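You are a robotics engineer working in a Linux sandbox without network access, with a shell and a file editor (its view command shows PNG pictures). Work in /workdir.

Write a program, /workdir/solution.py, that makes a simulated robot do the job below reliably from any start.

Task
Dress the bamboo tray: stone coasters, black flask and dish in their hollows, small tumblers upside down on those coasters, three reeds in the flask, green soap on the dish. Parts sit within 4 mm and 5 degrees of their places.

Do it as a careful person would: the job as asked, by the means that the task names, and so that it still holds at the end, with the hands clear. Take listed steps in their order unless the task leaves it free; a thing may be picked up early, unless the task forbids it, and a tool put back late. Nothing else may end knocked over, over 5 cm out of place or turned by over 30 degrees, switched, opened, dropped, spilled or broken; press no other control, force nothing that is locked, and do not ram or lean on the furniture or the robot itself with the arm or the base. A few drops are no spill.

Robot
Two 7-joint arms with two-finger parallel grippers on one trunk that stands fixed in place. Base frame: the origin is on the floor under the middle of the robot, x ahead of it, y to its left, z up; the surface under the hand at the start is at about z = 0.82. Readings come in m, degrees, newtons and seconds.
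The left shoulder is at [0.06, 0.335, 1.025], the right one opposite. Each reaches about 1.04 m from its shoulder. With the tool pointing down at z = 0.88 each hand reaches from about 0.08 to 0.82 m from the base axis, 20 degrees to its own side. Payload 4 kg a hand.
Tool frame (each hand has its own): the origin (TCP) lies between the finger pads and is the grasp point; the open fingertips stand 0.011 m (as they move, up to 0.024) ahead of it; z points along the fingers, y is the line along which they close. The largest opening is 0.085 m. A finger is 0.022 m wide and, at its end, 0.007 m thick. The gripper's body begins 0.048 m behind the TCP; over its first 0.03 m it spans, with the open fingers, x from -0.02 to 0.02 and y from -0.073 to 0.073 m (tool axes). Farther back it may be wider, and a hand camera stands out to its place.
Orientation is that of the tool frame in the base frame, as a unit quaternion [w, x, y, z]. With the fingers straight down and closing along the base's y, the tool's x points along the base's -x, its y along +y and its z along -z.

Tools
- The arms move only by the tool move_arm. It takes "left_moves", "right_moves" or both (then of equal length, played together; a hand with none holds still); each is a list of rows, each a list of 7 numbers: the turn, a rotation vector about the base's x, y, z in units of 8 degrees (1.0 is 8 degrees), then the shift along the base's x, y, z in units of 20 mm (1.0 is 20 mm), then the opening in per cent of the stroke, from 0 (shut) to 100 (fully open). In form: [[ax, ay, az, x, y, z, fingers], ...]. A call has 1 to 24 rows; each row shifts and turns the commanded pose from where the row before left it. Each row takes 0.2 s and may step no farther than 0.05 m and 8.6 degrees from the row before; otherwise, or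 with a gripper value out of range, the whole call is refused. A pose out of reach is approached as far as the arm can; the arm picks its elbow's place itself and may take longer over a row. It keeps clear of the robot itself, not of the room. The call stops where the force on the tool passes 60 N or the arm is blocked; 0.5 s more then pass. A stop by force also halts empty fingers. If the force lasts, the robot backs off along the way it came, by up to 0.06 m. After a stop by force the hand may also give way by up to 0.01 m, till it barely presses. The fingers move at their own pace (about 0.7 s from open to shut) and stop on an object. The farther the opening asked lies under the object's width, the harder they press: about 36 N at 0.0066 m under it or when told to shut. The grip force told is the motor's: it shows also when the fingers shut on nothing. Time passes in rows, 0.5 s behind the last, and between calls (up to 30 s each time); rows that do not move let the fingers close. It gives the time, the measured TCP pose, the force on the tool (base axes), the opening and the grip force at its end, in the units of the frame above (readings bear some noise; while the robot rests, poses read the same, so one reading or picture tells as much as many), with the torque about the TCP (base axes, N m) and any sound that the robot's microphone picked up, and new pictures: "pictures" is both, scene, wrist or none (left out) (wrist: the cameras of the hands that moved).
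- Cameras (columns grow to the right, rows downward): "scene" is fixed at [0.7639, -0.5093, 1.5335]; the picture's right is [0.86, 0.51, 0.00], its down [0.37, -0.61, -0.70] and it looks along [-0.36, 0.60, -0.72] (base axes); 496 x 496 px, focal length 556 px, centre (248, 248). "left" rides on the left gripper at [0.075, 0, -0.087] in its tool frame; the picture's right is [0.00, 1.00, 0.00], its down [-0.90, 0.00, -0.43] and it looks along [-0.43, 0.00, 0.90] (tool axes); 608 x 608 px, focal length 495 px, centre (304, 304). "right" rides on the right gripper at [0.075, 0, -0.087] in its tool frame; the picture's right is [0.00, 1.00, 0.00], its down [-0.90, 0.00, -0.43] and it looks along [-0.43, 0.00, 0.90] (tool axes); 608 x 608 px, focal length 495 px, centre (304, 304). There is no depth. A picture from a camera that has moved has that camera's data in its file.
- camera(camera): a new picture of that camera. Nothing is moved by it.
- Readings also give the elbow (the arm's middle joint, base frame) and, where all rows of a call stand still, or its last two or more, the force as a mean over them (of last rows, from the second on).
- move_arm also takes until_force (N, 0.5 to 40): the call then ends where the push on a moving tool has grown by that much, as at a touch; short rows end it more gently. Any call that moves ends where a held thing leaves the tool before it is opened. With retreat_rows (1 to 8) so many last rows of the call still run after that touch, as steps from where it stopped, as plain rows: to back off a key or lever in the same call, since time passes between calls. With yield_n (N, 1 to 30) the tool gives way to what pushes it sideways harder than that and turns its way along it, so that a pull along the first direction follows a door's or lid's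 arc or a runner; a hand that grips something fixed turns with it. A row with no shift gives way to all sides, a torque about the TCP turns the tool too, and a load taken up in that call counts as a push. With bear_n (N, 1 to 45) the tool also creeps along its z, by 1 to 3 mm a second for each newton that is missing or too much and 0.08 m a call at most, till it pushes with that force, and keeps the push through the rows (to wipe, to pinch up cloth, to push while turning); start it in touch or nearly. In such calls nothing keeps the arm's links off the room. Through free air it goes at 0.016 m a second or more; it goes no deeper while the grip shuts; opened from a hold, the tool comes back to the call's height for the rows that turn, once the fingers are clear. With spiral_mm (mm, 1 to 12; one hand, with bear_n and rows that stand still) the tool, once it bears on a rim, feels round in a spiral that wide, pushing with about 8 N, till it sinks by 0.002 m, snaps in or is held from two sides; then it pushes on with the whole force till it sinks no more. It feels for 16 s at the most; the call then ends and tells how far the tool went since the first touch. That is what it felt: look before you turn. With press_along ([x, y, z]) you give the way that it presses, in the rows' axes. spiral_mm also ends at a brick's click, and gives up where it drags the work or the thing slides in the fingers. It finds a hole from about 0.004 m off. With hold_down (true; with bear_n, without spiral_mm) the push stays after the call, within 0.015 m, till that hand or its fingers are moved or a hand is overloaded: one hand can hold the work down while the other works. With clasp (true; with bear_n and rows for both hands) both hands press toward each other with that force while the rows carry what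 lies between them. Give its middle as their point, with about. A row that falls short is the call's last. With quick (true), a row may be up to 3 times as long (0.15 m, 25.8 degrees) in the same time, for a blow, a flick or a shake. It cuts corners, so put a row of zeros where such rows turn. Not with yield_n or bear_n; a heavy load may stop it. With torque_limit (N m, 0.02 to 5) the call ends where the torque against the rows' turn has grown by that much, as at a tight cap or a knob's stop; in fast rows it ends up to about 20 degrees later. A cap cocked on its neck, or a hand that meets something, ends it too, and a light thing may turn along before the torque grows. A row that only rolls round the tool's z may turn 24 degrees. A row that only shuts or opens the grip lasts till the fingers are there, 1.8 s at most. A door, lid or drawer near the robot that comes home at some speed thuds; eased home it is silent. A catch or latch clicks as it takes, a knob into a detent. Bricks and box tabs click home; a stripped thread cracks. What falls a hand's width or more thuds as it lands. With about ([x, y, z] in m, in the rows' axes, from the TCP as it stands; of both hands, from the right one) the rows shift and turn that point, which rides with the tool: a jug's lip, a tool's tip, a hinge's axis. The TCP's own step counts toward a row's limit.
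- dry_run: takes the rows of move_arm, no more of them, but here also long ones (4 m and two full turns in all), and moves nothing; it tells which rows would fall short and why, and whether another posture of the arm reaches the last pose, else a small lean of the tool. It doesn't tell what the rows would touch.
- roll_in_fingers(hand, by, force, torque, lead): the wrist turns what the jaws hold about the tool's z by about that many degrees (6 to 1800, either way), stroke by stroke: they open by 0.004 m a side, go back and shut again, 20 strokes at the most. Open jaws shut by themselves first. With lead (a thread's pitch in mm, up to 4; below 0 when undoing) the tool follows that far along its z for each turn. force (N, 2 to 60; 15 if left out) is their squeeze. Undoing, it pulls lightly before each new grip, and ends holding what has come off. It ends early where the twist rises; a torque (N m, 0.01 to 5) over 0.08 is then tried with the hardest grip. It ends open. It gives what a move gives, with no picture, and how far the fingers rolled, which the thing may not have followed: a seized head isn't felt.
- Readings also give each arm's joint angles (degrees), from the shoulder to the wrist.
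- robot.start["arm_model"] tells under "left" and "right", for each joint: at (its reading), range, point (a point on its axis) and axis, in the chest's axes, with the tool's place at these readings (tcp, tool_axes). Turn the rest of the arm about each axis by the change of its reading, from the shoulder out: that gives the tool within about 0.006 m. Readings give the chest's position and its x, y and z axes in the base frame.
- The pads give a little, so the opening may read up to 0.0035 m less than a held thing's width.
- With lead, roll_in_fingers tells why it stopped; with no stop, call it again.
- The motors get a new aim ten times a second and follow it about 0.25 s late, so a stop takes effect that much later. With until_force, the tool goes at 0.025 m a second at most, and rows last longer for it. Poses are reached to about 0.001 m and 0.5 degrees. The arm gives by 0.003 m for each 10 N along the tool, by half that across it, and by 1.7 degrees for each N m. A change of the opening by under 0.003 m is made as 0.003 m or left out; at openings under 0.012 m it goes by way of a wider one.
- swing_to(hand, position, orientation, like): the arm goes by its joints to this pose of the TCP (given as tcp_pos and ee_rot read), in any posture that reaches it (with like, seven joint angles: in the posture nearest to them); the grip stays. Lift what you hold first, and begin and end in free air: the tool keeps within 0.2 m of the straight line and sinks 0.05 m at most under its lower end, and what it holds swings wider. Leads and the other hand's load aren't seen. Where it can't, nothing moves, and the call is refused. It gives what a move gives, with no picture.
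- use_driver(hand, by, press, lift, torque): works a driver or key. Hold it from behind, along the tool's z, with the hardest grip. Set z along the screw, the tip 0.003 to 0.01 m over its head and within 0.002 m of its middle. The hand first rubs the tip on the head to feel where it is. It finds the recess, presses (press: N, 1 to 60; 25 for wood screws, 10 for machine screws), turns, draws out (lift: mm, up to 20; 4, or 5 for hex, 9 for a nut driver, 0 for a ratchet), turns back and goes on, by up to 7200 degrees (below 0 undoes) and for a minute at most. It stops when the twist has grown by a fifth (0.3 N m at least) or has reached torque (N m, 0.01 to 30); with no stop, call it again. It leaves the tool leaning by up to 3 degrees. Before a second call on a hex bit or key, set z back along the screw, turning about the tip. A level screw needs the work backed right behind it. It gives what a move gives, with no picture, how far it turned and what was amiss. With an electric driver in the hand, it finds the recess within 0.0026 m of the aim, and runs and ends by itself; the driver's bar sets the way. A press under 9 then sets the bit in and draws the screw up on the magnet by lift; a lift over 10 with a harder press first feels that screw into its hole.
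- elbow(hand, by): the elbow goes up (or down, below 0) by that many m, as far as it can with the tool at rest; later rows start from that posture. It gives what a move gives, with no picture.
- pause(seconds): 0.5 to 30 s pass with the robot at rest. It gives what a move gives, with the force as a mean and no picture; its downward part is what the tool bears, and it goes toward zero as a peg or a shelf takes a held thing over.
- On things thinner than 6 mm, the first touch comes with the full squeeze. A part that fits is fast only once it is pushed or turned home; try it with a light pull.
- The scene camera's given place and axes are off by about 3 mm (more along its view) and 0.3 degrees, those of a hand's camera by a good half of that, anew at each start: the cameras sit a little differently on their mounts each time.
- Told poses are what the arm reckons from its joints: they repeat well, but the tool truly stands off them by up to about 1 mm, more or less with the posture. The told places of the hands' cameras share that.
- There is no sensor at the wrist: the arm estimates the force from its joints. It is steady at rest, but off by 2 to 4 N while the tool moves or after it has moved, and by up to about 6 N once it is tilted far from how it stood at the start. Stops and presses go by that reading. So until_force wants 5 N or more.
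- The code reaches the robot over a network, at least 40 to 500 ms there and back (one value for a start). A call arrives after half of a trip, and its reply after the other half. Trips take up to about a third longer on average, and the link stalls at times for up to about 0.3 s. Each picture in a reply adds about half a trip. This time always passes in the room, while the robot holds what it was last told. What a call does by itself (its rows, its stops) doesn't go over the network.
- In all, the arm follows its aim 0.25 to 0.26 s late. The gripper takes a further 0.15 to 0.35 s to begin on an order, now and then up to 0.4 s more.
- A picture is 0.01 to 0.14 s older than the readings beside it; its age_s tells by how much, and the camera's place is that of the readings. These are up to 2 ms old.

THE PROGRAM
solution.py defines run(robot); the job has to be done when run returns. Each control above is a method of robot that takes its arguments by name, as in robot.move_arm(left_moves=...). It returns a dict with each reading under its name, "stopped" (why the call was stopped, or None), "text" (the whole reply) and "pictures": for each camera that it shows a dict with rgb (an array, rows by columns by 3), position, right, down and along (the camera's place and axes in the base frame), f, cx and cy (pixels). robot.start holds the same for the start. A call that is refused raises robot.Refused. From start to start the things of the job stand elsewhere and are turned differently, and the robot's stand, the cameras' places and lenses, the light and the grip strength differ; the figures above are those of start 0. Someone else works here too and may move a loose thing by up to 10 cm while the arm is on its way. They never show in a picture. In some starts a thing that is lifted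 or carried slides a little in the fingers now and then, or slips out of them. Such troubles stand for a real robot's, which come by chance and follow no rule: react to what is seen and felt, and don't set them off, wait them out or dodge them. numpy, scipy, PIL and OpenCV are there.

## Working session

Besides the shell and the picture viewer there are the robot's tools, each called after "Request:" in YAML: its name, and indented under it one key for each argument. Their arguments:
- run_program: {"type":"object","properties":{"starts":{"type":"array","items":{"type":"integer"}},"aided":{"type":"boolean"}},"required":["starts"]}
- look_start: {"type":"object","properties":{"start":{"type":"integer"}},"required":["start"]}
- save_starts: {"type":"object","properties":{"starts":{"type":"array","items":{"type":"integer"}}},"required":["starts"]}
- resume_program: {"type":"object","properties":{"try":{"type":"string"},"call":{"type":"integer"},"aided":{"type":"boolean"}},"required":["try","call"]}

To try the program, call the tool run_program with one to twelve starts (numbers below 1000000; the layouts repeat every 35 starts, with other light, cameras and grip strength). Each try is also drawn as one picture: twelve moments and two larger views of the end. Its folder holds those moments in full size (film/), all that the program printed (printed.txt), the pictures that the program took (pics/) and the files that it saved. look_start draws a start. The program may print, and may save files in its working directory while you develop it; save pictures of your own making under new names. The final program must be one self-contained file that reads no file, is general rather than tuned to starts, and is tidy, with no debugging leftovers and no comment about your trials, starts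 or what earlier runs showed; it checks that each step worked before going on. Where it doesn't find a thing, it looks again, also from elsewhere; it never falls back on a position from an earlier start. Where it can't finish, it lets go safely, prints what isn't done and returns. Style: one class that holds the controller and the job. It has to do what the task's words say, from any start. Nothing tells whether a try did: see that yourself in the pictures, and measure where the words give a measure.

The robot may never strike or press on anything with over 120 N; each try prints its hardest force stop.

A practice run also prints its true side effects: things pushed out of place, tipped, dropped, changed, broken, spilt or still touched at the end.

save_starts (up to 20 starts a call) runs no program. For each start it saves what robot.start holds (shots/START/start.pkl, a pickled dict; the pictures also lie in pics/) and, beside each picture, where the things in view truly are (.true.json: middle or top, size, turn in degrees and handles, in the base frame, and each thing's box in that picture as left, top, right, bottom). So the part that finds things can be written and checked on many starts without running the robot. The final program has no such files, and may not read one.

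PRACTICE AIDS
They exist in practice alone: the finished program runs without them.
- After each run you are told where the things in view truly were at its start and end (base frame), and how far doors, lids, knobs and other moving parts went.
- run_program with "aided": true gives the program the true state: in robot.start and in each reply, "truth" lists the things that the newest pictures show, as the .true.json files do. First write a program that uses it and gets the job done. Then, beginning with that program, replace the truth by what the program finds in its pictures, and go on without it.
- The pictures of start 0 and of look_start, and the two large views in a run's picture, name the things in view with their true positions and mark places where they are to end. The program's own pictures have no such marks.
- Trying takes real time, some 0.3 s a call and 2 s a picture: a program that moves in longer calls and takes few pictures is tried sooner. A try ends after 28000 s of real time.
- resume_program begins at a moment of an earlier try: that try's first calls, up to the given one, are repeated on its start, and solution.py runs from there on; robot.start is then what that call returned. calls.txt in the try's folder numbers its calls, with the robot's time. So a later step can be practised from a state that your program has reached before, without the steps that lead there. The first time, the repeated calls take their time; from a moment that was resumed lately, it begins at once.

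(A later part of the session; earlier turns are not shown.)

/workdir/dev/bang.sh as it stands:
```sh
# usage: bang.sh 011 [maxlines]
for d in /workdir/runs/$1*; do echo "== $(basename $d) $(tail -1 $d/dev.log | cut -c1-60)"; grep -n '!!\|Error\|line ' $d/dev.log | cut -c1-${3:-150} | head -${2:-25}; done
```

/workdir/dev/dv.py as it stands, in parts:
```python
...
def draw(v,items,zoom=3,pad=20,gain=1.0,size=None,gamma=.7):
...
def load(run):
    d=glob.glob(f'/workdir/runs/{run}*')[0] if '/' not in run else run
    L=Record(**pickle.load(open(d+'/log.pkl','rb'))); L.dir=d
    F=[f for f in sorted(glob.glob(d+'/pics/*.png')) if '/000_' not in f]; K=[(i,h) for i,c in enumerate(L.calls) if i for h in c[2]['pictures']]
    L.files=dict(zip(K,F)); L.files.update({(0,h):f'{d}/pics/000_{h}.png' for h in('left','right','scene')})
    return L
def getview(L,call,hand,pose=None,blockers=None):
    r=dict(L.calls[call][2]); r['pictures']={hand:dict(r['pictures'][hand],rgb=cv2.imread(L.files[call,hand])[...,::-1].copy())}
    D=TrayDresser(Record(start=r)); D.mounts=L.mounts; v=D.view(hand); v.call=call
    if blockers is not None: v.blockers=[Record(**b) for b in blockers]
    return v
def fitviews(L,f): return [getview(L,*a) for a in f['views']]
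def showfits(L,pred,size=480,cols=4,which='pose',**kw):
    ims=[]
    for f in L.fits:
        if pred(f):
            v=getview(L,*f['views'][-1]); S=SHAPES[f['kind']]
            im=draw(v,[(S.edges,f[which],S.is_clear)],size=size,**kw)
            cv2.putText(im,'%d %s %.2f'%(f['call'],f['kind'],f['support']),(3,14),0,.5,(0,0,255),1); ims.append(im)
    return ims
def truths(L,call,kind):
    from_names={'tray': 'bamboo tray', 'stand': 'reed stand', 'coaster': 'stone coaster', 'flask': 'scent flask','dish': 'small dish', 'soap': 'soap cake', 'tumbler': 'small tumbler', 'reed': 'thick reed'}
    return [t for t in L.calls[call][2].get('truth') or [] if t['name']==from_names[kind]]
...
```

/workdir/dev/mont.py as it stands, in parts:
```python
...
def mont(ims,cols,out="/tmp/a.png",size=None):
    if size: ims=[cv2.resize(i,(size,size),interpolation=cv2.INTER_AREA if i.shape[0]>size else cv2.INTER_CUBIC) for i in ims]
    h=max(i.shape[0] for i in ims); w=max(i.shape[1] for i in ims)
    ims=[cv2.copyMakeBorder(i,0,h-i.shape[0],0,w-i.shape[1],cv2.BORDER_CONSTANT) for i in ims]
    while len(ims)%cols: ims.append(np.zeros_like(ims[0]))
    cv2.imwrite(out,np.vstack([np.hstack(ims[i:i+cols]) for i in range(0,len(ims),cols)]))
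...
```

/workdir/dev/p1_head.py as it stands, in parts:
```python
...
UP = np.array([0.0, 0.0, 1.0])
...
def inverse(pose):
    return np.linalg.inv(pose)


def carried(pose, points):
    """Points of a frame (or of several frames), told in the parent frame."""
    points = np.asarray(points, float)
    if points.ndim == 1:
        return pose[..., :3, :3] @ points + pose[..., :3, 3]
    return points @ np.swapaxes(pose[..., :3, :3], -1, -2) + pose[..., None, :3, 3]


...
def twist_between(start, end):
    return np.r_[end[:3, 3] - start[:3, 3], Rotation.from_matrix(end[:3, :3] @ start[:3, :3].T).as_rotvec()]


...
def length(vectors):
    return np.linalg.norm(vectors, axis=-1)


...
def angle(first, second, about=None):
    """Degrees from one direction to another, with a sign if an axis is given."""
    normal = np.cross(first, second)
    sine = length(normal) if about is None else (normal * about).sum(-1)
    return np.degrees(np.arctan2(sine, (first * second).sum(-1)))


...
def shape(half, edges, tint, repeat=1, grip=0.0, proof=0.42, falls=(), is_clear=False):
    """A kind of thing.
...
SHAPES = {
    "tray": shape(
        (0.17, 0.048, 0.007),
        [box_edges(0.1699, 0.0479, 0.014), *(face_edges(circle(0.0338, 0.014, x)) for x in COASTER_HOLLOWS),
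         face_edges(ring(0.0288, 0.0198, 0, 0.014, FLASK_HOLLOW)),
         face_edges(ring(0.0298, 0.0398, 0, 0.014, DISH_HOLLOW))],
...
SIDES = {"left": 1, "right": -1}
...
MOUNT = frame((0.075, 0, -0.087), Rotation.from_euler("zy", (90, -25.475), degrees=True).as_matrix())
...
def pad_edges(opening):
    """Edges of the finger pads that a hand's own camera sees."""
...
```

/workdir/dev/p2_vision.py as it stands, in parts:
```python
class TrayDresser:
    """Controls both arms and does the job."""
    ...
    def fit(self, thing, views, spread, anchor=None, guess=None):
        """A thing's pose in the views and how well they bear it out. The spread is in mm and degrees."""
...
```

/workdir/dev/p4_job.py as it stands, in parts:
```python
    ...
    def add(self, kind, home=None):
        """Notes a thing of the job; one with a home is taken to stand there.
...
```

Request:
run_program:
  starts: [1,5,7,8,16,20,28,32]
  aided: true

```text
start 1: the program ran to its end; ended at 588 s after 251 calls; force stops 0; side effects: none; picture: runs/013_start1/film.png
truly, at the start (base frame, m): bamboo tray middle [0.774, -0.041, 0.827], turned -91.0 degrees; stone coaster middle [0.673, 0.105, 0.825], turned -90.0 degrees; small tumbler middle [0.595, 0.1, 0.859], turned 97.0 degrees; stone coaster middle [0.636, 0.011, 0.825], turned -83.0 degrees; small tumbler middle [0.61, 0.189, 0.859], turned -88.0 degrees; scent flask middle [0.66, -0.091, 0.855], turned -75.0 degrees; thick reed middle [0.666, -0.161, 0.911], turned -85.0 degrees; thick reed middle [0.669, -0.192, 0.911], turned -85.0 degrees; thick reed middle [0.671, -0.224, 0.911], turned -85.0 degrees; small dish middle [0.584, -0.171, 0.827], turned -99.0 degrees; soap cake middle [0.574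, -0.274, 0.828], turned 158.0 degrees; reed stand middle [0.671, -0.194, 0.837], turned -85.0 degrees
truly, at the end (base frame, m): bamboo tray middle [0.774, -0.041, 0.827], turned -91.0 degrees; stone coaster middle [0.777, 0.084, 0.836], turned -107.0 degrees; small tumbler middle [0.778, 0.084, 0.881], turned -68.0 degrees; stone coaster middle [0.775, 0.001, 0.836], turned -99.0 degrees; small tumbler middle [0.776, 0.002, 0.881], turned 116.0 degrees; scent flask middle [0.772, -0.084, 0.866], turned -92.0 degrees; thick reed middle [0.771, -0.083, 0.931], turned -151.0 degrees; thick reed middle [0.772, -0.063, 0.931], turned -16.0 degrees; thick reed middle [0.771, -0.104, 0.931], turned -29.0 degrees; small dish middle [0.771, -0.167, 0.838], turned -91.0 degrees; soap cake middle [0.772, -0.167, 0.851], turned -125.0 degrees
The tray is dressed.

start 5: the program ran to its end; ended at 757 s after 295 calls; force stops 0; side effects: none; picture: runs/013_start5/film.png
truly, at the start (base frame, m): bamboo tray middle [0.635, -0.108, 0.827], turned -90.0 degrees; stone coaster middle [0.555, 0.173, 0.825], turned -159.0 degrees; small tumbler middle [0.429, 0.146, 0.859], turned 8.0 degrees; stone coaster middle [0.515, -0.039, 0.825], turned -84.0 degrees; small tumbler middle [0.417, -0.042, 0.859], turned -77.0 degrees; scent flask middle [0.628, -0.377, 0.855], turned -162.0 degrees; thick reed middle [0.519, -0.259, 0.911], turned -92.0 degrees; thick reed middle [0.518, -0.291, 0.911], turned -92.0 degrees; thick reed middle [0.517, -0.323, 0.911], turned -92.0 degrees; small dish middle [0.433, -0.267, 0.827], turned -85.0 degrees; soap cake middle [0.479, -0.178, 0.828], turned 93.0 degrees; reed stand middle [0.52, -0.293, 0.837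], turned -92.0 degrees; hair dryer middle [0.786, 0.195, 0.857], turned -90.0 degrees; spent reed middle [0.8, -0.002, 0.917], turned -90.0 degrees; hair dryer switch middle [0.807, 0.148, 0.869], slid to -0.0 (shut 0.0, open 0.016); reed diffuser middle [0.8, -0.015, 0.862], turned -90.0 degrees
truly, at the end (base frame, m): bamboo tray middle [0.635, -0.108, 0.827], turned -90.0 degrees; stone coaster middle [0.635, -0.066, 0.836], turned -170.0 degrees; small tumbler middle [0.636, -0.066, 0.881], turned 7.0 degrees; stone coaster middle [0.636, 0.018, 0.836], turned -125.0 degrees; small tumbler middle [0.636, 0.018, 0.881], turned 106.0 degrees; scent flask middle [0.636, -0.15, 0.866], turned 90.0 degrees; thick reed middle [0.636, -0.13, 0.931], turned -33.0 degrees; thick reed middle [0.636, -0.171, 0.931], turned -77.0 degrees; thick reed middle [0.636, -0.15, 0.931], turned -107.0 degrees; small dish middle [0.634, -0.235, 0.838], turned -90.0 degrees; soap cake middle [0.634, -0.235, 0.851], turned 168.0 degrees; drinking glass middle [0.583, -0.642, 0.864], turned -83.0 degrees; cleaning cloth middle [0.497, 0.848, 0.823], its own corners [[0.387, 0.963, 0.823], [0.381, 0.745, 0.823], [0.601, 0.738, 0.823], [0.607, 0.956, 0.823]], 100% lying open
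truly, parts that move: hair dryer switch slides from 0 (shut) to 16 (open) mm: -0 at the start, -0 to -0 on the way, -0 at the end
The tray is dressed.

start 7: the program ran to its end; ended at 573 s after 251 calls; force stops 0; side effects: none; picture: runs/013_start7/film.png
truly, at the start (base frame, m): bamboo tray middle [0.678, 0.098, 0.827], turned -92.0 degrees; stone coaster middle [0.563, 0.245, 0.825], turned 2.0 degrees; small tumbler middle [0.461, 0.258, 0.859], turned -75.0 degrees; stone coaster middle [0.521, 0.04, 0.825], turned 79.0 degrees; small tumbler middle [0.532, 0.134, 0.859], turned 47.0 degrees; scent flask middle [0.764, -0.161, 0.855], turned -115.0 degrees; thick reed middle [0.568, -0.032, 0.911], turned -101.0 degrees; thick reed middle [0.562, -0.064, 0.911], turned -101.0 degrees; thick reed middle [0.555, -0.095, 0.911], turned -101.0 degrees; small dish middle [0.527, -0.183, 0.827], turned 27.0 degrees; soap cake middle [0.59, 0.443, 0.828], turned -19.0 degrees; drinking glass middle [0.633, -0.442, 0.864], turned -83.0 degrees
truly, at the end (base frame, m): bamboo tray middle [0.678, 0.098, 0.827], turned -92.0 degrees; stone coaster middle [0.682, 0.223, 0.836], turned -47.0 degrees; small tumbler middle [0.68, 0.139, 0.881], turned 73.0 degrees; stone coaster middle [0.679, 0.139, 0.836], turned 18.0 degrees; small tumbler middle [0.681, 0.223, 0.881], turned -63.0 degrees; scent flask middle [0.676, 0.055, 0.866], turned -92.0 degrees; thick reed middle [0.678, 0.075, 0.931], turned 178.0 degrees; thick reed middle [0.675, 0.034, 0.931], turned -106.0 degrees; thick reed middle [0.676, 0.054, 0.931], turned -151.0 degrees; small dish middle [0.675, -0.029, 0.838], turned 88.0 degrees; soap cake middle [0.675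, -0.029, 0.851], turned 39.0 degrees; drinking glass middle [0.633, -0.442, 0.864], turned -83.0 degrees
truly, parts that move: hair dryer switch slides from 0 (shut) to 16 (open) mm: -0 at the start, -0 to -0 on the way, -0 at the end; bamboo box drawer slides from 0 (shut) to 150 (open) mm: 0 at the start, 0 to 0 on the way, 0 at the end
The tray is dressed.

start 8: the program ran to its end; ended at 583 s after 263 calls; force stops 1, the hardest at 60 N; side effects: none; picture: runs/013_start8/film.png
truly, at the start (base frame, m): bamboo tray middle [0.675, 0.01, 0.827], turned -92.0 degrees; stone coaster middle [0.559, 0.158, 0.825], turned -91.0 degrees; small tumbler middle [0.481, 0.286, 0.859], turned -71.0 degrees; stone coaster middle [0.659, 0.246, 0.825], turned 3.0 degrees; small tumbler middle [0.526, 0.025, 0.859], turned -30.0 degrees; scent flask middle [0.478, -0.243, 0.855], turned -166.0 degrees; thick reed middle [0.573, -0.09, 0.911], turned -85.0 degrees; thick reed middle [0.576, -0.122, 0.911], turned -85.0 degrees; thick reed middle [0.578, -0.154, 0.911], turned -85.0 degrees; small dish middle [0.578, -0.264, 0.827], turned -141.0 degrees; soap cake middle [0.478, 0.188, 0.828], turned -121.0 degrees; drinking glass middle [0.633, -0.542, 0.864], turned -83.0 degrees
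truly, at the end (base frame, m): bamboo tray middle [0.669, 0.016, 0.827], turned -92.0 degrees; stone coaster middle [0.669, 0.06, 0.836], turned -47.0 degrees; small tumbler middle [0.671, 0.058, 0.881], turned 69.0 degrees; stone coaster middle [0.673, 0.141, 0.836], turned 33.0 degrees; small tumbler middle [0.673, 0.141, 0.881], turned -31.0 degrees; scent flask middle [0.668, -0.026, 0.866], turned -91.0 degrees; thick reed middle [0.668, -0.006, 0.931], turned -152.0 degrees; thick reed middle [0.668, -0.047, 0.931], turned -106.0 degrees; thick reed middle [0.669, -0.026, 0.931], turned -136.0 degrees; small dish middle [0.664, -0.11, 0.838], turned -92.0 degrees; soap cake middle [0.665, -0.11, 0.851], turned -108.0 degrees; drinking glass middle [0.633, -0.542, 0.864], turned -83.0 degrees
truly, parts that move: hair dryer switch slides from 0 (shut) to 16 (open) mm: -0 at the start, -0 to -0 on the way, -0 at the end; bamboo box drawer slides from 0 (shut) to 150 (open) mm: 0 at the start, 0 to 0 on the way, 0 at the end
The tray is dressed.

start 16: the program ran to its end; ended at 707 s after 340 calls; force stops 0; side effects: none; picture: runs/013_start16/film.png
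truly, at the start (base frame, m): bamboo tray middle [0.783, -0.073, 0.827], turned -90.0 degrees; stone coaster middle [0.686, 0.181, 0.825], turned -163.0 degrees; small tumbler middle [0.637, 0.287, 0.859], turned 64.0 degrees; stone coaster middle [0.684, -0.011, 0.825], turned -6.0 degrees; small tumbler middle [0.595, 0.007, 0.859], turned 82.0 degrees; scent flask middle [0.66, -0.09, 0.855], turned -84.0 degrees; thick reed middle [0.66, -0.149, 0.911], turned -96.0 degrees; thick reed middle [0.657, -0.18, 0.911], turned -96.0 degrees; thick reed middle [0.654, -0.212, 0.911], turned -96.0 degrees; small dish middle [0.556, -0.158, 0.827], turned 114.0 degrees; soap cake middle [0.557, -0.28, 0.828], turned 91.0 degrees; reed stand middle [0.659, -0.182, 0.837], turned -96.0 degrees
truly, at the end (base frame, m): bamboo tray middle [0.783, -0.073, 0.827], turned -90.0 degrees; stone coaster middle [0.783, -0.032, 0.836], turned -164.0 degrees; small tumbler middle [0.783, -0.032, 0.881], turned 11.0 degrees; stone coaster middle [0.784, 0.052, 0.836], turned 23.0 degrees; small tumbler middle [0.784, 0.052, 0.881], turned -111.0 degrees; scent flask middle [0.784, -0.116, 0.866], turned -90.0 degrees; thick reed middle [0.784, -0.116, 0.931], turned -150.0 degrees; thick reed middle [0.783, -0.096, 0.931], turned -13.0 degrees; thick reed middle [0.783, -0.137, 0.931], turned -75.0 degrees; small dish middle [0.782, -0.199, 0.838], turned 90.0 degrees; soap cake middle [0.782, -0.199, 0.851], turned 166.0 degrees
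truly, parts that move: top supply drawer slides from 0 (shut) to 360 (open) mm: 0 at the start, 0 to 0 on the way, 0 at the end
The tray is dressed.

start 20: the program ran to its end; ended at 525 s after 245 calls; force stops 0; side effects: none; picture: runs/013_start20/film.png
truly, at the start (base frame, m): bamboo tray middle [0.787, 0.112, 0.827], turned -90.0 degrees; stone coaster middle [0.679, 0.295, 0.825], turned -17.0 degrees; small tumbler middle [0.554, 0.253, 0.859], turned -86.0 degrees; stone coaster middle [0.671, 0.204, 0.825], turned -95.0 degrees; small tumbler middle [0.587, 0.141, 0.859], turned 167.0 degrees; scent flask middle [0.678, 0.077, 0.855], turned -76.0 degrees; thick reed middle [0.65, -0.036, 0.911], turned -99.0 degrees; thick reed middle [0.645, -0.068, 0.911], turned -99.0 degrees; thick reed middle [0.64, -0.1, 0.911], turned -99.0 degrees; small dish middle [0.553, -0.077, 0.827], turned 57.0 degrees; soap cake middle [0.554, 0.029, 0.828], turned -10.0 degrees; reed stand middle [0.647, -0.07, 0.837], turned -99.0 degrees
truly, at the end (base frame, m): bamboo tray middle [0.787, 0.112, 0.827], turned -90.0 degrees; stone coaster middle [0.787, 0.153, 0.836], turned -16.0 degrees; small tumbler middle [0.788, 0.153, 0.881], turned 116.0 degrees; stone coaster middle [0.788, 0.237, 0.836], turned -35.0 degrees; small tumbler middle [0.788, 0.237, 0.881], turned -141.0 degrees; scent flask middle [0.787, 0.069, 0.866], turned -90.0 degrees; thick reed middle [0.787, 0.069, 0.931], turned -60.0 degrees; thick reed middle [0.787, 0.09, 0.931], turned -62.0 degrees; thick reed middle [0.787, 0.049, 0.931], turned -74.0 degrees; small dish middle [0.789, -0.015, 0.838], turned 90.0 degrees; soap cake middle [0.789, -0.015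, 0.851], turned 20.0 degrees
truly, parts that move: top supply drawer slides from 0 (shut) to 360 (open) mm: 0 at the start, 0 to 0 on the way, 0 at the end; hair dryer switch slides from 0 (shut) to 16 (open) mm: -0 at the start, -0 to -0 on the way, -0 at the end
The tray is dressed.

start 28: the program ran to its end; ended at 503 s after 241 calls; force stops 0; side effects: none; picture: runs/013_start28/film.png
truly, at the start (base frame, m): bamboo tray middle [0.785, -0.05, 0.827], turned -90.0 degrees; stone coaster middle [0.731, 0.215, 0.825], turned -3.0 degrees; small tumbler middle [0.58, 0.122, 0.859], turned 4.0 degrees; stone coaster middle [0.676, 0.047, 0.825], turned 123.0 degrees; small tumbler middle [0.57, -0.046, 0.859], turned -122.0 degrees; scent flask middle [0.728, -0.307, 0.855], turned -30.0 degrees; thick reed middle [0.655, -0.175, 0.911], turned -83.0 degrees; thick reed middle [0.659, -0.207, 0.911], turned -83.0 degrees; thick reed middle [0.663, -0.239, 0.911], turned -83.0 degrees; small dish middle [0.556, -0.231, 0.827], turned -2.0 degrees; soap cake middle [0.561, -0.14, 0.828], turned 57.0 degrees; reed stand middle [0.661, -0.209, 0.837], turned -83.0 degrees
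truly, at the end (base frame, m): bamboo tray middle [0.785, -0.05, 0.827], turned -90.0 degrees; stone coaster middle [0.786, -0.009, 0.836], turned -3.0 degrees; small tumbler middle [0.786, 0.076, 0.881], turned 27.0 degrees; stone coaster middle [0.785, 0.076, 0.836], turned 92.0 degrees; small tumbler middle [0.786, -0.007, 0.881], turned 78.0 degrees; scent flask middle [0.786, -0.091, 0.866], turned -90.0 degrees; thick reed middle [0.785, -0.111, 0.931], turned -105.0 degrees; thick reed middle [0.786, -0.071, 0.931], turned -180.0 degrees; thick reed middle [0.786, -0.09, 0.931], turned -150.0 degrees; small dish middle [0.785, -0.175, 0.838], turned -91.0 degrees; soap cake middle [0.785, -0.176, 0.851], turned 26.0 degrees
truly, parts that move: hair dryer switch slides from 0 (shut) to 16 (open) mm: -0 at the start, -0 to -0 on the way, -0 at the end; bamboo box drawer slides from 0 (shut) to 150 (open) mm: 0 at the start, 0 to 0 on the way, 0 at the end
The tray is dressed.

start 32: the program ran to its end; ended at 597 s after 248 calls; force stops 0; side effects: none; picture: runs/013_start32/film.png
truly, at the start (base frame, m): bamboo tray middle [0.772, -0.053, 0.827], turned -92.0 degrees; stone coaster middle [0.656, 0.308, 0.825], turned 11.0 degrees; small tumbler middle [0.563, 0.101, 0.859], turned -97.0 degrees; stone coaster middle [0.663, 0.21, 0.825], turned -34.0 degrees; small tumbler middle [0.588, 0.012, 0.859], turned 102.0 degrees; scent flask middle [0.66, -0.075, 0.855], turned -76.0 degrees; thick reed middle [0.668, -0.137, 0.911], turned -91.0 degrees; thick reed middle [0.668, -0.169, 0.911], turned -91.0 degrees; thick reed middle [0.667, -0.201, 0.911], turned -91.0 degrees; small dish middle [0.579, -0.257, 0.827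], turned 59.0 degrees; soap cake middle [0.746, -0.326, 0.828], turned 179.0 degrees; reed stand middle [0.67, -0.17, 0.837], turned -91.0 degrees
truly, at the end (base frame, m): bamboo tray middle [0.772, -0.053, 0.827], turned -92.0 degrees; stone coaster middle [0.774, -0.012, 0.836], turned 23.0 degrees; small tumbler middle [0.775, -0.01, 0.881], turned 50.0 degrees; stone coaster middle [0.777, 0.072, 0.836], turned -21.0 degrees; small tumbler middle [0.778, 0.072, 0.881], turned -44.0 degrees; scent flask middle [0.771, -0.096, 0.866], turned -92.0 degrees; thick reed middle [0.771, -0.096, 0.931], turned -152.0 degrees; thick reed middle [0.771, -0.076, 0.931], turned -16.0 degrees; thick reed middle [0.771, -0.116, 0.931], turned -107.0 degrees; small dish middle [0.768, -0.179, 0.838], turned 88.0 degrees; soap cake middle [0.768, -0.179, 0.851], turned 175.0 degrees
truly, parts that move: bamboo box drawer slides from 0 (shut) to 150 (open) mm: 0 at the start, 0 to 0 on the way, 0 at the end
The tray is dressed.
```

```bash
cd /workdir/dev && for d in ../runs/013*; do cp ../solution.py $d/; done; sh bang.sh 013 26 150
```

```text
== 013_start1 251 587.6 END
== 013_start16 340 707.0 END
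116:174 378.6 !! put ended holding
123:183 395.6 !! put ended holding
130:195 414.9 !! put ended holding
137:205 432.7 !! put ended holding
144:216 451.4 !! put ended holding
151:227 469.8 !! put ended holding
158:237 487.7 !! put ended holding
165:248 506.6 !! put ended holding
172:258 524.1 !! put ended holding
182:272 551.6 !! misfit reed 0.95
== 013_start20 245 524.8 END
== 013_start28 241 502.8 END
== 013_start32 248 596.7 END
65: 93 234.0 !! route -> None
66: 93 234.0 !! unwind right
== 013_start5 295 756.5 END
42: 65 171.0 !! SLIP [[0.6284, -0.3755, 0.978]]
43: 65 173.2 !! pick -> False
44: 65 173.2 !! find flask
46: 69 180.8 !! confirm failed flask views 2 tint False
47: 69 180.8 !! search flask True [ 571.7 -357.3  838. ] tilt 90 E[ 0.2  1.8 -0. ] T90
48: 69 180.8 !! inspect flask
50: 71 209.1 !!plan flask right cost 14.9 w 54 at [ 571.7 -358.3  838. ] az 41 lean 25
56: 79 224.7 !! set_aside right
82:118 317.4 !! SLIP [[0.433, -0.2569, 0.9046]]
83:118 319.0 !! move right False miss [  0.1   0.4 -38.4] [ 0.1 -0.1  0. ] q [  11.1   24.9  -18.2  108.2   28.4   58.6 -129.9] model [ 25.4  20.4   0
84:118 319.0 !! pick -> False
85:118 319.0 !! find dish
88:122 328.1 !! confirm failed dish views 2 tint True
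89:122 328.1 !! search dish True [ 433.7 -264.8  820. ] tilt 0 E[0.7 1.2 0.5] T0
90:122 328.1 !! inspect dish
91:122 328.1 !! unwind right
114:156 424.8 !! unwind left
221:294 746.1 !! confirm failed dish views 2 tint False
== 013_start7 251 572.8 END
89:132 303.2 !! unwind right
== 013_start8 263 582.6 END
32: 53 136.0 !! STOP stopped in row 10 (right hand): the force on the tool passed its limit at 60 N (the readings are from after th [[-2.7, -0.3, 7.0]
34: 53 138.8 !! find coaster
38: 57 145.1 !! inspect coaster
104:157 351.1 !! put ended holding
173:246 535.5 !! unwind right
```

```bash
cd /workdir/runs && awk '$1>=40 && $1<=62' 013_start8/dev.log | grep -v 'fit stand' | cut -c1-190; echo; awk '$1>=155 && $1<=195' 013_start16/dev.log | cut -c1-130 | head -24;  awk '$1>=258 && $1<=272' 013_start16/dev.log | cut -c1-130; awk '$1>=146 && $1<=160' 013_start8/dev.log | cut -c1-130
```

```text
 41 119.8    fit coaster 0.88 [ 0.1  1.2 -1.1] [-0.  -0.  -0.2] tilt 0.0 E[-0.  -1.  -0.6] T0
 43 122.1    fit coaster 0.67 [ 0.1  0.1 -2. ] [-0.  -0.  -0.5] tilt 0.0 E[ 0.  -0.9 -1.5] T0
 45 125.0    feel True [ 0.3 -0.4 -0. ] F [-0.6, 0.1, 0.7]
 46 126.9    fingers right 52.0 -> 0.064 25.9 [-0.3, 0.2, 1.2]
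 47 129.1 put right 
 49 132.3    fit coaster* 0.70 [-1.6 -0.1  2.3] [0.2 0.8 0.1] tilt 0.8 E[-0.3 -0.9 -3. ] T0
 51 134.7    fit coaster* 0.65 [-0.5 -0.1 -0.3] [-0.7  2.4 -0. ] tilt 2.6 E[-0.5 -0.5 -2.9] T0
 53 136.0 !! STOP stopped in row 10 (right hand): the force on the tool passed its limit at 60 N (the readings are from after th [[-2.7, -0.3, 7.0]]
 53 138.8    feel False [-1.2  0.5 12.2] F [-2.7, -0.3, 7.0]
 53 138.8 !! find coaster
 57 145.1    fit tray 0.83 [-5.4  6.6 -1.2] [-0.   0.   0.6] tilt 0.0 E[ 0.1 -0.2 -1.2] T0
 57 145.1    fit coaster 0.66 [-1.3  1.3 -0.3] [ 0.  0. -0.] tilt 0.0 E[ 0.  -1.   0.2] T0
 57 145.1    misfit coaster 0.70
 57 145.1 !! inspect coaster
 59 148.2    fit coaster 0.81 [-0.1  0.2 -0.2] [ 0.  0. -0.] tilt 0.0 E[ 0.2 -0.9  0.3] T0
 59 148.2    misfit coaster 0.79
 59 148.2 plan flask left cost 0.0 w 54 at [ 478.6 -242.7  820. ] az -76 lean 18
 59 148.2 pick left flask

156 346.7    fit stand 0.75 [ 0.7  0.2 -0.1] [-0.  0. -0.] tilt 0.0 E[-0.1 -0.1 -0.1] T0
156 346.7    fit reed 0.81 [-0.4  0.2  0. ] [-1.5 -1.2 -0. ] tilt 1.9 E[0.4 0.4 0. ] T2
158 349.5    fit stand 0.70 [-0.1 -0.4 -0.2] [ 0.  -0.  -0.1] tilt 0.0 E[-0.2 -0.5 -0.2] T0
158 349.5    fit reed 0.73 [-0.1  0.2 -0.1] [-0.3  0.1 -0. ] tilt 2.1 E[ 0.3  0.5 -0.1] T2
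160 353.6    feel True [-1.1  0.4 -0.2] F [-1.4, -1.0, 1.0]
161 355.6    fingers right -6.0 -> 0.0059 40.2 [-1.4, -1.3, 1.3]
162 357.8 put right 
164 362.0    fit reed* 0.74 [-0.2 -0.1  0. ] [-0.4  0.2 -0.2] tilt 0.4 E[-0.2  0.5 -0.2] T1
164 362.0    fit flask 0.76 [ 0.3 -0.   0.2] [-0.  -0.  -0.1] tilt 0.0 E[-3.5  0.5 -0.8] T6
166 365.9    fit flask 0.69 [0.8 0.1 0. ] [ 0.   0.  -0.2] tilt 0.0 E[-3.1  0.6 -1. ] T6
168 368.0    fit flask 0.65 [0.1 0.  0. ] [0. 0. 0.] tilt 0.0 E[-2.8  0.8 -1. ] T6
173 377.2    feel False [-0.1  0.2 46.5] F [-2.5, -1.3, 2.3]
174 378.6 !! put ended holding
174 378.6 put right 
176 381.7    fit reed* 0.70 [-0.2  0.1  0.3] [ 0.2 -0.2  0.1] tilt 0.4 E[ 0.6 -0.3 -0.6] T0
176 381.7    fit flask 0.77 [-1.2 -0.1  0.1] [-0. -0.  0.] tilt 0.0 E[-4.   0.4 -0.9] T6
178 385.7    fit flask 0.64 [0.8 0.  0. ] [ 0.  0. -0.] tilt 0.0 E[-3.3  0.8 -1. ] T6
180 387.8    fit flask 0.67 [0.2 0.1 0. ] [ 0.   0.  -0.4] tilt 0.0 E[-3.2  0.6 -1. ] T6
182 394.1    feel False [-0.   0.8 45.8] F [-0.8, -0.4, 0.9]
183 395.6 !! put ended holding
183 395.6 put right 
185 398.7    fit reed* 0.70 [ 0.1  0.1 -0.1] [ 0.1 -0.4  0. ] tilt 0.4 E[-0.3  0.6 -0.5] T0
185 398.7    fit flask 0.76 [-1.2 -0.1  0.1] [-0.  -0.   0.2] tilt 0.0 E[-3.4  0.7 -0.9] T5
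187 402.5    fit flask 0.74 [0.8 0.2 0. ] [-0.   0.   0.3] tilt 0.0 E[-2.5  0.5 -1. ] T5
258 524.1 !! put ended holding
258 524.1 put right 
260 527.1    fit reed* 0.67 [-0.  -0.1  0.1] [ 0.1 -0.5  0. ] tilt 0.6 E[-0.1 -0.3 -1.1] T0
260 527.1    fit flask 0.77 [-1.1 -0.1  0.1] [-0.  -0.   0.1] tilt 0.0 E[-3.5  0.  -0.9] T5
262 530.6    fit flask 0.65 [ 0.4 -0.1  0. ] [ 0.  -0.   0.7] tilt 0.0 E[-3.5 -0.4 -1. ] T5
264 532.7    fit flask 0.82 [0.4 0.1 0. ] [-0.   0.  -0.7] tilt 0.0 E[-3.  -0.5 -1. ] T5
269 546.9    feel False [-0.5 -0.3  6.5] F [-2.7, 0.3, 1.4]
270 549.0    fingers right 14.0 -> 0.014 0.1 [-1.9, -0.2, 0.5]
272 551.6    fit flask 0.77 [1.  0.4 0.1] [-0.  -0.  -0.6] tilt 0.0 E[-1.9  0.3 -0.9] T3
272 551.6    fit reed 0.72 [-0.3  0.2  0. ] [ 0.  -3.3 -0. ] tilt 3.3 E[ 0.1  0.5 -1. ] T3
272 551.6 !! misfit reed 0.95
272 551.6 plan reed left cost 3.6 w 6 at [ 658.8 -182.5  826. ] az -81 lean 50
272 551.6 pick left reed
146 325.4    feel True [ 0.8 -0.1  0.5] F [-1.3, 1.2, 1.7]
147 327.6    fingers right 43.6 -> 0.0512 25.5 [-2.5, 0.5, 1.6]
148 329.6    fingers left 63.6 -> 0.0635 0.0 [3.4, -0.8, 0.5]
150 336.2 put right 
152 342.3    fit tumbler* 0.48 [-0.1  0.  -1.4] [-0.   0.7 -0. ] tilt 179.2 E[-0.1 -0.7 -3.9] T179
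154 344.8    fit tumbler* 0.51 [-0.5 -0.1  0.4] [-0.1  0.4  0.1] tilt 179.5 E[-0.2 -1.1 -4.6] T180
156 349.2    feel True [0.3 0.3 2.2] F [-0.8, 0.3, 2.1]
157 351.1 !! put ended holding
157 351.1 put right 
159 354.1    fit tumbler* 0.48 [ 1.2  0.3 -0.9] [ 0.2 -0.7  0. ] tilt 179.4 E[ 0.3 -0.2 -3.7] T179
```

```bash
cd /workdir/dev && cat > x.py <<'E'
from dv import *
L=load('013_start8')
print(L.calls[53][2]['text'][:700].replace('\n',' | '))
for c in (43,45,46,47,49,51,52,53,55): print(c,L.calls[c][2]['right_tcp_pos'],L.calls[c][2]['right_gripper_width'],[(t['centre'],t.get('tilt')) for t in truths(L,c,'coaster') if t['centre'][1]<.1 or c<50][-1:])
for r in sorted(glob.glob('/workdir/runs/01[23]*')):
    L=load(r); out=[]
    for h in SIDES:
        dz=[(f['pose']-f['start'])[2,3]*1000 for f in L.fits if not f['guess'] and not f['held'] and f['kind'] in('coaster','soap','dish','flask','stand','tray') and f['views'] and f['views'][-1][1]==h and f['support']>.55]
        out.append('%s mount %s dz %.1f±%.1f'%(h[0],(L.mounts[h]-MOUNT)[:3,3]*1000,np.mean(dz),np.std(dz)))
    print(r[-11:],*out)
L=load('013_start8'); v=getview(L,15,'right') if (15,'right') in L.files else getview(L,13,'right')
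ims=[draw(v,[(pad_edges(v.opening)[k*6:k*6+6],v.tool,True)],size=420,gain=2) for k in(0,1)]
mont(ims+showfits(L,lambda f:f['kind']=='coaster' and f['call'] in(49,51),size=420),cols=4)
E
python x.py; awk '$1>=62 && $1<=90' ../runs/013_start16/dev.log | grep -i 'flask\|feel\|fingers' | cut -c1-130
```

```text
time: 138.8 | left_tcp_pos: [0.4209, 0.6394, 1.1798] | left_ee_rot: [-0.031, 0.969, 0.173, 0.174] | left_force: [0.4, 0.0, 0.3] | left_moment: [-0.15, -0.07, -0.21] | left_gripper_width: 0.0715 | left_finger_force: 0.0 | left_joint angles: [-48.0, 8.8, -1.8, 75.9, -8.7, 77.1, 26.6] | left_elbow: [0.099, 0.3811, 1.4408] | right_tcp_pos: [0.6752, 0.0513, 0.863] | right_ee_rot: [-0.062, 0.922, 0.364, 0.12] | right_force: [-2.7, -0.3, 7.0] | right_moment: [-0.11, -0.04, 0.02] | right_gripper_width: 0.0465 | right_finger_force: 1.1 | right_joint angles: [11.7, 65.7, -55.5, 51.6, 50.5, 66.1, -9.8] | right_elbow: [0.435, -0.26, 1.2031] | right joints allow a turn about the tool's z of: [200.0, -190.0] | chest position: [-0.0002, -0.0
43 [0.5562, 0.1573, 0.8603] 0.0805 [([0.68, 0.136, 0.836], 0)]
45 [0.5569, 0.1568, 0.8442] 0.08 [([0.68, 0.136, 0.836], 0)]
46 [0.5568, 0.1568, 0.8444] 0.064 [([0.68, 0.136, 0.836], 0)]
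47 [0.5567, 0.1569, 0.9442] 0.064 [([0.68, 0.136, 0.836], 0)]
49 [0.6755, 0.048, 0.9444] 0.064 [([0.68, 0.136, 0.836], 0)]
51 [0.6748, 0.0508, 0.8684] 0.064 [([0.676, 0.052, 0.85], 0)]
52 [0.6765, 0.0511, 0.8684] 0.064 [([0.677, 0.052, 0.85], 3)]
53 [0.6752, 0.0513, 0.863] 0.0465 [([0.67, 0.059, 0.836], 0)]
55 [0.5908, 0.1015, 1.097] 0.0853 [([0.669, 0.06, 0.836], 0)]
/012_start0 l mount [-0.68 -0.49  1.87] dz -0.1±0.2 r mount [-0.89 -1.25 -2.31] dz -0.2±0.3
/012_start1 l mount [1.16 1.09 1.19] dz -0.3±0.4 r mount [ 2.2   0.53 -4.26] dz -0.2±0.3
/012_start3 l mount [ 1.27  0.37 -0.36] dz -0.4±0.2 r mount [-1.2   0.75  0.02] dz 0.2±0.2
/012_start4 l mount [0.69 0.04 2.94] dz -0.1±0.2 r mount [-2.37  1.2   3.03] dz 0.1±0.3
/012_start5 l mount [-1.04  1.62  1.31] dz -0.3±0.3 r mount [0.06 0.72 2.  ] dz -0.2±0.3
/012_start6 l mount [ 2.84 -0.19 -1.  ] dz -0.4±0.4 r mount [ 2.61 -0.18 -1.16] dz -0.1±0.3
/013_start1 l mount [1.16 1.09 1.19] dz -0.4±0.5 r mount [ 2.21  0.53 -4.26] dz -0.1±0.2
013_start16 l mount [ 0.18 -0.43  0.56] dz -0.3±0.2 r mount [0.62 0.62 0.41] dz -0.2±0.3
013_start20 l mount [-1.29 -0.12 -0.25] dz -0.5±0.5 r mount [ 0.56 -0.31 -0.84] dz -0.2±0.5
013_start28 l mount [-1.5   0.26  3.61] dz -0.1±0.2 r mount [2.   1.95 0.32] dz 0.3±0.3
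013_start32 l mount [ 0.87 -0.09  0.6 ] dz -0.1±0.2 r mount [-0.75  0.53 -0.73] dz 0.1±0.3
/013_start5 l mount [-1.03  1.62  1.3 ] dz -0.2±0.6 r mount [0.06 0.71 2.  ] dz -0.3±0.3
/013_start7 l mount [ 1.55  0.73 -2.09] dz -0.4±0.3 r mount [ 2.31  0.39 -1.  ] dz -0.2±0.4
/013_start8 l mount [-1.5  -0.37 -1.31] dz 0.0±0.2 r mount [-0.37 -0.68  0.27] dz -0.8±0.7
 62 160.9    fit flask 0.65 [0.4 0.1 0.3] [-0.  0.  0.] tilt 0.0 E[-0.2  0.1  0.3] T0
 64 165.1    feel True [-0.1 -0.6  0.4] F [-0.3, -1.7, 2.5]
 65 167.3    fingers right 42.0 -> 0.0539 42.1 [-0.5, -0.9, 3.2]
 68 174.4    fit flask* 0.66 [ 0.3 -0.  -1.6] [-0.  -4.3  0.1] tilt 4.2 E[-2.3 -0.5  1.4] T0
 70 176.9    fit flask* 0.67 [-0.1 -0.  -0.4] [-0.  -1.2  0. ] tilt 1.5 E[-2.7  0.4  2.1] T4
 75 183.9    feel False [-0.1  0.1  9.9] F [-1.0, 0.0, 3.6]
 76 186.3    fingers right 62.0 -> 0.0616 0.1 [-1.3, -0.2, 3.4]
 78 189.2    fit flask 0.69 [-0.3 -0.4  0.1] [ 0.  -0.   0.1] tilt 0.0 E[-3.6  0.7 -0.9] T6
 78 189.2    misfit flask 0.19
 84 199.7    feel True [-0.9  0.2  0.5] F [-0.8, -0.3, 1.5]
 85 201.9    fingers right 44.0 -> 0.056 42.0 [-0.7, 0.0, 1.6]
```

View /tmp/a.png

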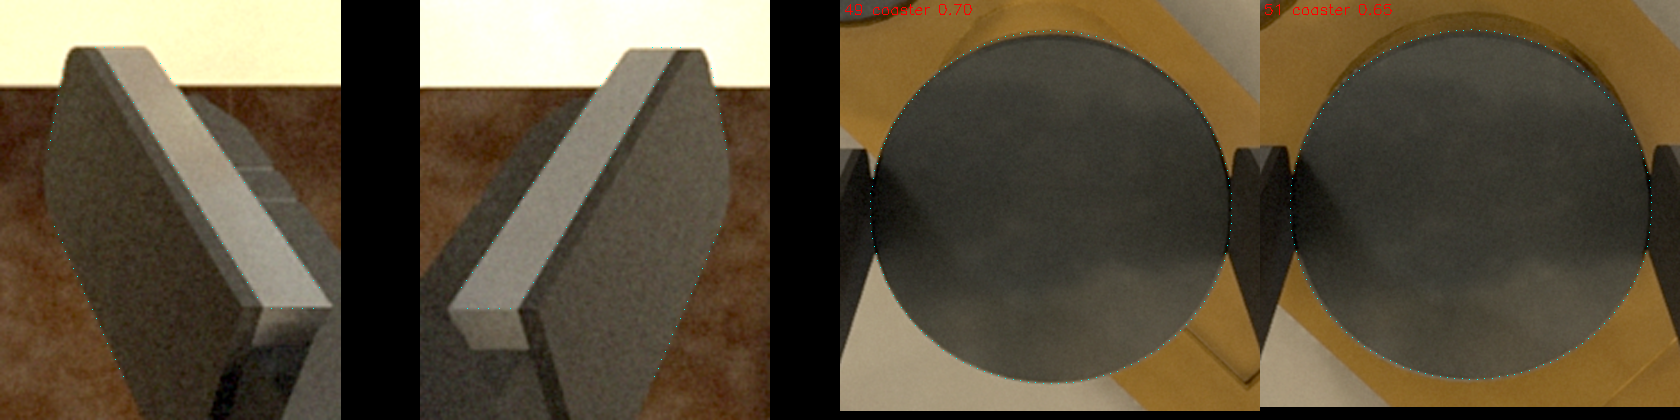

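```bash
cd /workdir/dev && cat > h1.py <<'E'
# in-hand fits against the truth: the first fit of each hold
from dv import *
np.set_printoptions(precision=1)
R={}
for r in sorted(sum((glob.glob('/workdir/runs/%s*'%a) for a in sys.argv[1:]),[])):
    L=load(r); last=(None,None,-9)
    for f in L.fits:
        if f['held'] and f['views'][-1][1]==f['held']:
            S=SHAPES[f['kind']]; c0,c1=(carried(f[k],S.half[2]*UP) for k in('start','pose')); T=truths(L,f['call'],f['kind'])
            if not T: continue
            t=min(T,key=lambda t:length(c1-t['centre'])); first=last[:2]!=(f['name'],f['held']) or f['call']-last[2]>14; last=(f['name'],f['held'],f['call'])
            tl=[angle(f[k][:3,2],UP) for k in('start','pose')]; d=twist_between(np.eye(4),inverse(f['anchor'])@f['pose']@inverse(f['start'])@f['anchor'])
            R.setdefault(f['kind'],[]).append(np.degrees(d[4]))
            if abs(np.degrees(d[4]))>1.5 or abs(tl[1]-t['tilt'])>1.5 or abs(tl[0]-t['tilt'])>1.5 or length(d[:3])>.0025:
                print(r[14:],f['call'],f['kind'],'1st'*first,'%.2f'%f['support'],'d',d[[0,2]]*1000,'%.1f'%np.degrees(d[4]),'tilt %.1f>%.1f T%d'%(*tl,t['tilt']),'E0',(c0-t['centre'])*1000,'E1',(c1-t['centre'])*1000)
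print({k:(len(x),round(np.std(x),2)) for k,x in R.items()})
E
python h1.py 011_start2 012_start[0346] 012_start1 013 | grep -v '013_start16.*reed' | cut -c1-150
```

```text
011_start2 50 coaster  0.66 d [-0.  -0.7] 1.9 tilt 0.3>2.5 T1 E0 [-0.5  0.4 -1.7] E1 [-0.5  0.3 -1.1]
011_start2 65 flask 1st 0.57 d [-0.2 -0.4] -1.7 tilt 0.2>1.9 T0 E0 [ 0.3  0.4 -0.3] E1 [-0.7  0.5  0. ]
011_start2 67 flask  0.56 d [ 0.1 -0.1] -0.1 tilt 0.2>0.1 T2 E0 [-0.2  0.5 -0.5] E1 [-0.2  0.6 -0.4]
011_start2 84 dish  0.51 d [-0.5  0.1] 1.5 tilt 0.3>1.4 T1 E0 [-0.2 -0.  -0.3] E1 [-0.5 -0.1 -0.2]
011_start2 102 tumbler 1st 0.52 d [-0.6  1.7] -1.7 tilt 90.1>90.2 T90 E0 [-1.   0.7  0.2] E1 [-1.8 -1.1  0.3]
011_start2 132 tumbler 1st 0.52 d [-1.2  2.3] -1.4 tilt 89.8>89.8 T90 E0 [-0.2  0.6 -0. ] E1 [-1.3 -2.  -0.1]
011_start2 216 reed  0.64 d [-0.5  0. ] -2.2 tilt 6.4>6.0 T7 E0 [0.1 0.  1.5] E1 [-3.1 -1.   1.2]
011_start2 238 reed  0.62 d [-0.1  0.3] 0.5 tilt 6.4>6.6 T8 E0 [-1.9 -1.3  0.1] E1 [-1.3 -1.  -0.2]
012_start0 30 coaster 1st 0.72 d [-0.9  0.7] 3.4 tilt 0.4>3.2 T1 E0 [-0.3  0.3  0.4] E1 [-0.3  0.9 -0.6]
012_start0 32 coaster  0.72 d [-0.1  0.6] -1.2 tilt 0.4>1.0 T3 E0 [ 0.4  1.2 -0.7] E1 [ 0.5  1.3 -1.3]
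012_start0 52 coaster 1st 0.87 d [-1.5  3.4] -3.6 tilt 0.1>3.6 T4 E0 [0.5 1.1 3.8] E1 [0.1 0.7 0.1]
012_start0 71 flask  0.48 d [-2.4  6.5] 1.1 tilt 0.3>1.0 T1 E0 [0.7 0.7 6.9] E1 [0.8 0.7 0. ]
012_start0 86 dish 1st 0.59 d [-0.2 -0.2] 2.5 tilt 0.2>2.7 T0 E0 [0.5 1.3 0.3] E1 [-0.2  1.2  0.4]
012_start0 88 dish  0.57 d [-0.   0.1] -0.4 tilt 0.2>0.6 T3 E0 [-0.8  1.8  1.2] E1 [-0.8  1.8  1.1]
012_start1 383 soap  0.68 d [-0.4 -0.3] 5.2 tilt 0.5>5.7 T1 E0 [ 0.6  0.  -1.5] E1 [ 0.8  0.1 -1.4]
012_start1 518 reed  0.73 d [0.  0.2] 1.6 tilt 6.3>6.4 T6 E0 [-2.5 -0.3  5.7] E1 [-0.2 -0.2  5.5]
012_start3 33 coaster  0.73 d [ 0.1 -0.4] 1.5 tilt 0.3>2.2 T1 E0 [ 0.   0.5 -0. ] E1 [0.  0.5 0.3]
012_start3 55 coaster  0.61 d [0.7 0. ] -1.7 tilt 0.2>1.6 T2 E0 [-0.4 -0.1 -0.8] E1 [ 0.2 -0.4 -0.6]
012_start3 241 soap  0.81 d [-1.9  2. ] -0.6 tilt 0.4>1.0 T0 E0 [ 0.5  1.1 -0.6] E1 [-0.1  0.4 -3.2]
012_start4 89 dish 1st 0.55 d [-0.1 -0.9] 1.9 tilt 0.4>2.2 T1 E0 [-0.3  2.9 -0.7] E1 [-0.8  2.5  0.3]
012_start4 91 dish  0.56 d [-0.  0.] -0.2 tilt 0.2>0.3 T2 E0 [-0.6  2.5  0.4] E1 [-0.6  2.4  0.4]
012_start4 107 tumbler 1st 0.43 d [-1.6  1. ] -1.5 tilt 89.8>89.6 T90 E0 [1.  0.3 0.4] E1 [-0.9 -1.3  0.3]
012_start4 141 tumbler 1st 0.43 d [-1.5  0.8] -1.6 tilt 89.5>89.6 T89 E0 [ 0.8  0.4 -0.1] E1 [-1.1 -0.9 -0.1]
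012_start6 90 dish  0.51 d [-0.5  0.1] 1.5 tilt 0.2>1.3 T1 E0 [ 0.1  0.2 -0.4] E1 [-0.1  0.1 -0.3]
012_start6 107 tumbler 1st 0.53 d [-0.7  1.7] -1.6 tilt 90.0>89.6 T90 E0 [-0.8 -0.1 -1. ] E1 [-1.6 -1.9 -1.1]
013_start1 92 dish 1st 0.56 d [-1.   2.3] -2.6 tilt 0.1>2.6 T3 E0 [ 0.4 -0.2  2.3] E1 [ 0.4  0.3 -0.4]
013_start1 112 tumbler 1st 0.50 d [-6.1 -3.7] -2.2 tilt 89.9>89.7 T90 E0 [ 7.5  2.  -0.4] E1 [-0.6  0.8 -0.6]
013_start16 31 coaster 1st 0.70 d [-1.2  0.5] 1.9 tilt 0.2>2.0 T0 E0 [-0.6 -0.6 -0.6] E1 [-1.5 -0.6 -1.4]
013_start16 33 coaster  0.70 d [0.1 0.3] -0.8 tilt 0.2>1.2 T2 E0 [-1.  -1.3 -1. ] E1 [-0.9 -1.6 -1.2]
013_start16 68 flask 1st 0.66 d [ 0.3 -1.6] -4.3 tilt 0.3>4.2 T0 E0 [-0.3 -0.5  0.7] E1 [-2.3 -0.5  1.4]
013_start16 70 flask  0.67 d [-0.1 -0.4] -1.2 tilt 0.3>1.5 T4 E0 [-2.   0.4  2. ] E1 [-2.7  0.4  2.1]
013_start16 88 dish 1st 0.58 d [1.2 0.6] -1.5 tilt 0.2>1.7 T0 E0 [-0.8  0.5  1.3] E1 [0.4 0.2 0.1]
013_start16 90 dish  0.54 d [-0.   0.1] 0.4 tilt 0.1>0.5 T2 E0 [ 0.3 -0.5 -0. ] E1 [ 0.4 -0.5  0.1]
013_start16 117 tumbler 1st 0.49 d [-2.4  1.8] 0.8 tilt 179.5>179.4 T179 E0 [ 0.8 -0.8 -0.3] E1 [-0.2 -0.6 -2.9]
013_start16 134 tumbler 1st 0.48 d [-0.3  1. ] -1.8 tilt 90.0>90.2 T90 E0 [-0.5  0.   0.3] E1 [-1.3 -1.2  0.5]
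013_start20 30 coaster 1st 0.66 d [-1.6  1. ] 1.4 tilt 0.6>2.2 T0 E0 [ 1.  -0.5 -0.7] E1 [-0.2 -0.5 -2.1]
013_start20 32 coaster  0.68 d [0.  0.3] -0.3 tilt 0.3>1.5 T2 E0 [-0.1 -0.4 -2.3] E1 [-0.1 -0.5 -2.6]
013_start20 83 dish 1st 0.58 d [-0.1  1.4] -3.5 tilt 0.2>3.5 T4 E0 [-0.  -0.5  2.3] E1 [ 0.1 -0.4 -0.8]
013_start20 134 tumbler 1st 0.65 d [0.4 0.4] -1.6 tilt 89.7>89.6 T90 E0 [-0.9  0.5 -0.4] E1 [-1.2  0.6 -0.5]
013_start28 70 flask 1st 0.52 d [ 1.5 -2. ] -0.3 tilt 0.4>0.5 T1 E0 [ 0.6 -0.3 -0.5] E1 [ 0.9 -0.3  2. ]
013_start28 138 tumbler 1st 0.56 d [-0.7  0.1] -1.6 tilt 90.1>90.1 T90 E0 [-0.  -0.5  0.8] E1 [-1.4 -1.   1.1]
013_start32 148 tumbler 1st 0.56 d [-0.3 -0.3] -1.0 tilt 179.6>178.5 T178 E0 [ 1.9 -1.1 -3.1] E1 [ 1.  -1.3 -3. ]
013_start5 82 flask 1st 0.67 d [-2.8  3.1] 4.1 tilt 90.1>94.1 T90 E0 [-1.1  3.4  0.9] E1 [-0.7  2.5 -2.4]
013_start5 84 flask  0.66 d [-0. -0.] -0.1 tilt 90.1>90.0 T86 E0 [-0.6  1.7 -1.9] E1 [-0.5  1.7 -1.9]
013_start7 85 dish 1st 0.60 d [0.8 0.5] 6.0 tilt 0.1>6.1 T4 E0 [ 0.4 -0.1  1.3] E1 [-0.2  1.2  0.9]
013_start7 116 tumbler  0.55 d [-1.2  0.8] 1.6 tilt 179.8>178.5 T180 E0 [-0.8  1.  -3.1] E1 [-0.9  1.4 -4. ]
013_start8 49 coaster 1st 0.70 d [-1.6  2.3] 0.8 tilt 0.1>0.8 T0 E0 [ 0.3 -0.4 -0.3] E1 [-0.3 -0.9 -3. ]
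013_start8 51 coaster  0.65 d [-0.5 -0.3] 2.4 tilt 0.1>2.6 T0 E0 [-0.2 -0.3 -3. ] E1 [-0.5 -0.5 -2.9]
013_start8 96 dish  0.50 d [ 0.4 -1.2] 1.6 tilt 0.1>1.6 T0 E0 [-0.1  0.2 -1.9] E1 [ 0.4  0.5 -0.9]
{'coaster': (56, np.float64(1.02)), 'flask': (30, np.float64(1.21)), 'dish': (28, np.float64(1.66)), 'tumbler': (83, np.float64(0.76)), 'reed': (83, n
```

```bash
cd /workdir/dev && cat > x.py <<'E'
from dv import *
np.set_printoptions(precision=1)
ims=[]
for tag,run,call in [('true','012_start0',52),('true','013_start1',92),('true','013_start20',83),('true','013_start7',85),('true','012_start0',71),('false','013_start16',68),('false','013_start5',82),('false','012_start0',30),('false','012_start1',383),('false','012_start0',86),('false','013_start8',51),('false','011_start2',65),('false','013_start16',31)]:
    L=load(run); f=[f for f in L.fits if f['call']==call and f['held']][0]; V=fitviews(L,f); D=TrayDresser(Record(start=L.calls[0][2]))
    th=D.add(f['kind']); th.pose=f['start']; D.grips={f['held']:Record(thing=th)}; out=[]
    for rot in (0.15,0.5,3):
        p,s=D.fit(th,V,(2.5,.5,2.5,.4,rot,.6),f['anchor']); d=twist_between(np.eye(4),inverse(f['anchor'])@p@inverse(f['start'])@f['anchor'])
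        out.append('%.2f %s %.1f'%(s,d[[0,2]]*1000,np.degrees(d[4])))
        if f['kind']=='flask' and call in(68,82) and rot!=.5: ims.append(draw(V[0],[(th.shape.edges,p,False)],size=460,gain=2.5))
    print(tag,run,call,f['kind'],len(V),' | '.join(out))
mont(ims,cols=4)
E
python x.py
```

```text
true 012_start0 52 coaster 1 0.74 [-1.5  2.4] -0.1 | 0.77 [-1.5  2.5] -0.5 | 0.87 [-1.5  3.4] -3.6Traceback (most recent call last):
  File "/workdir/dev/x.py", line 5, in <module>
    L=load(run); f=[f for f in L.fits if f['call']==call and f['held']][0]; V=fitviews(L,f); D=TrayDresser(Record(start=L.calls[0][2]))
                   ~~~~~~~~~~~~~~~~~~~~~~~~~~~~~~~~~~~~~~~~~~~~~~~~~~~~^^^
IndexError: list index out of range
```

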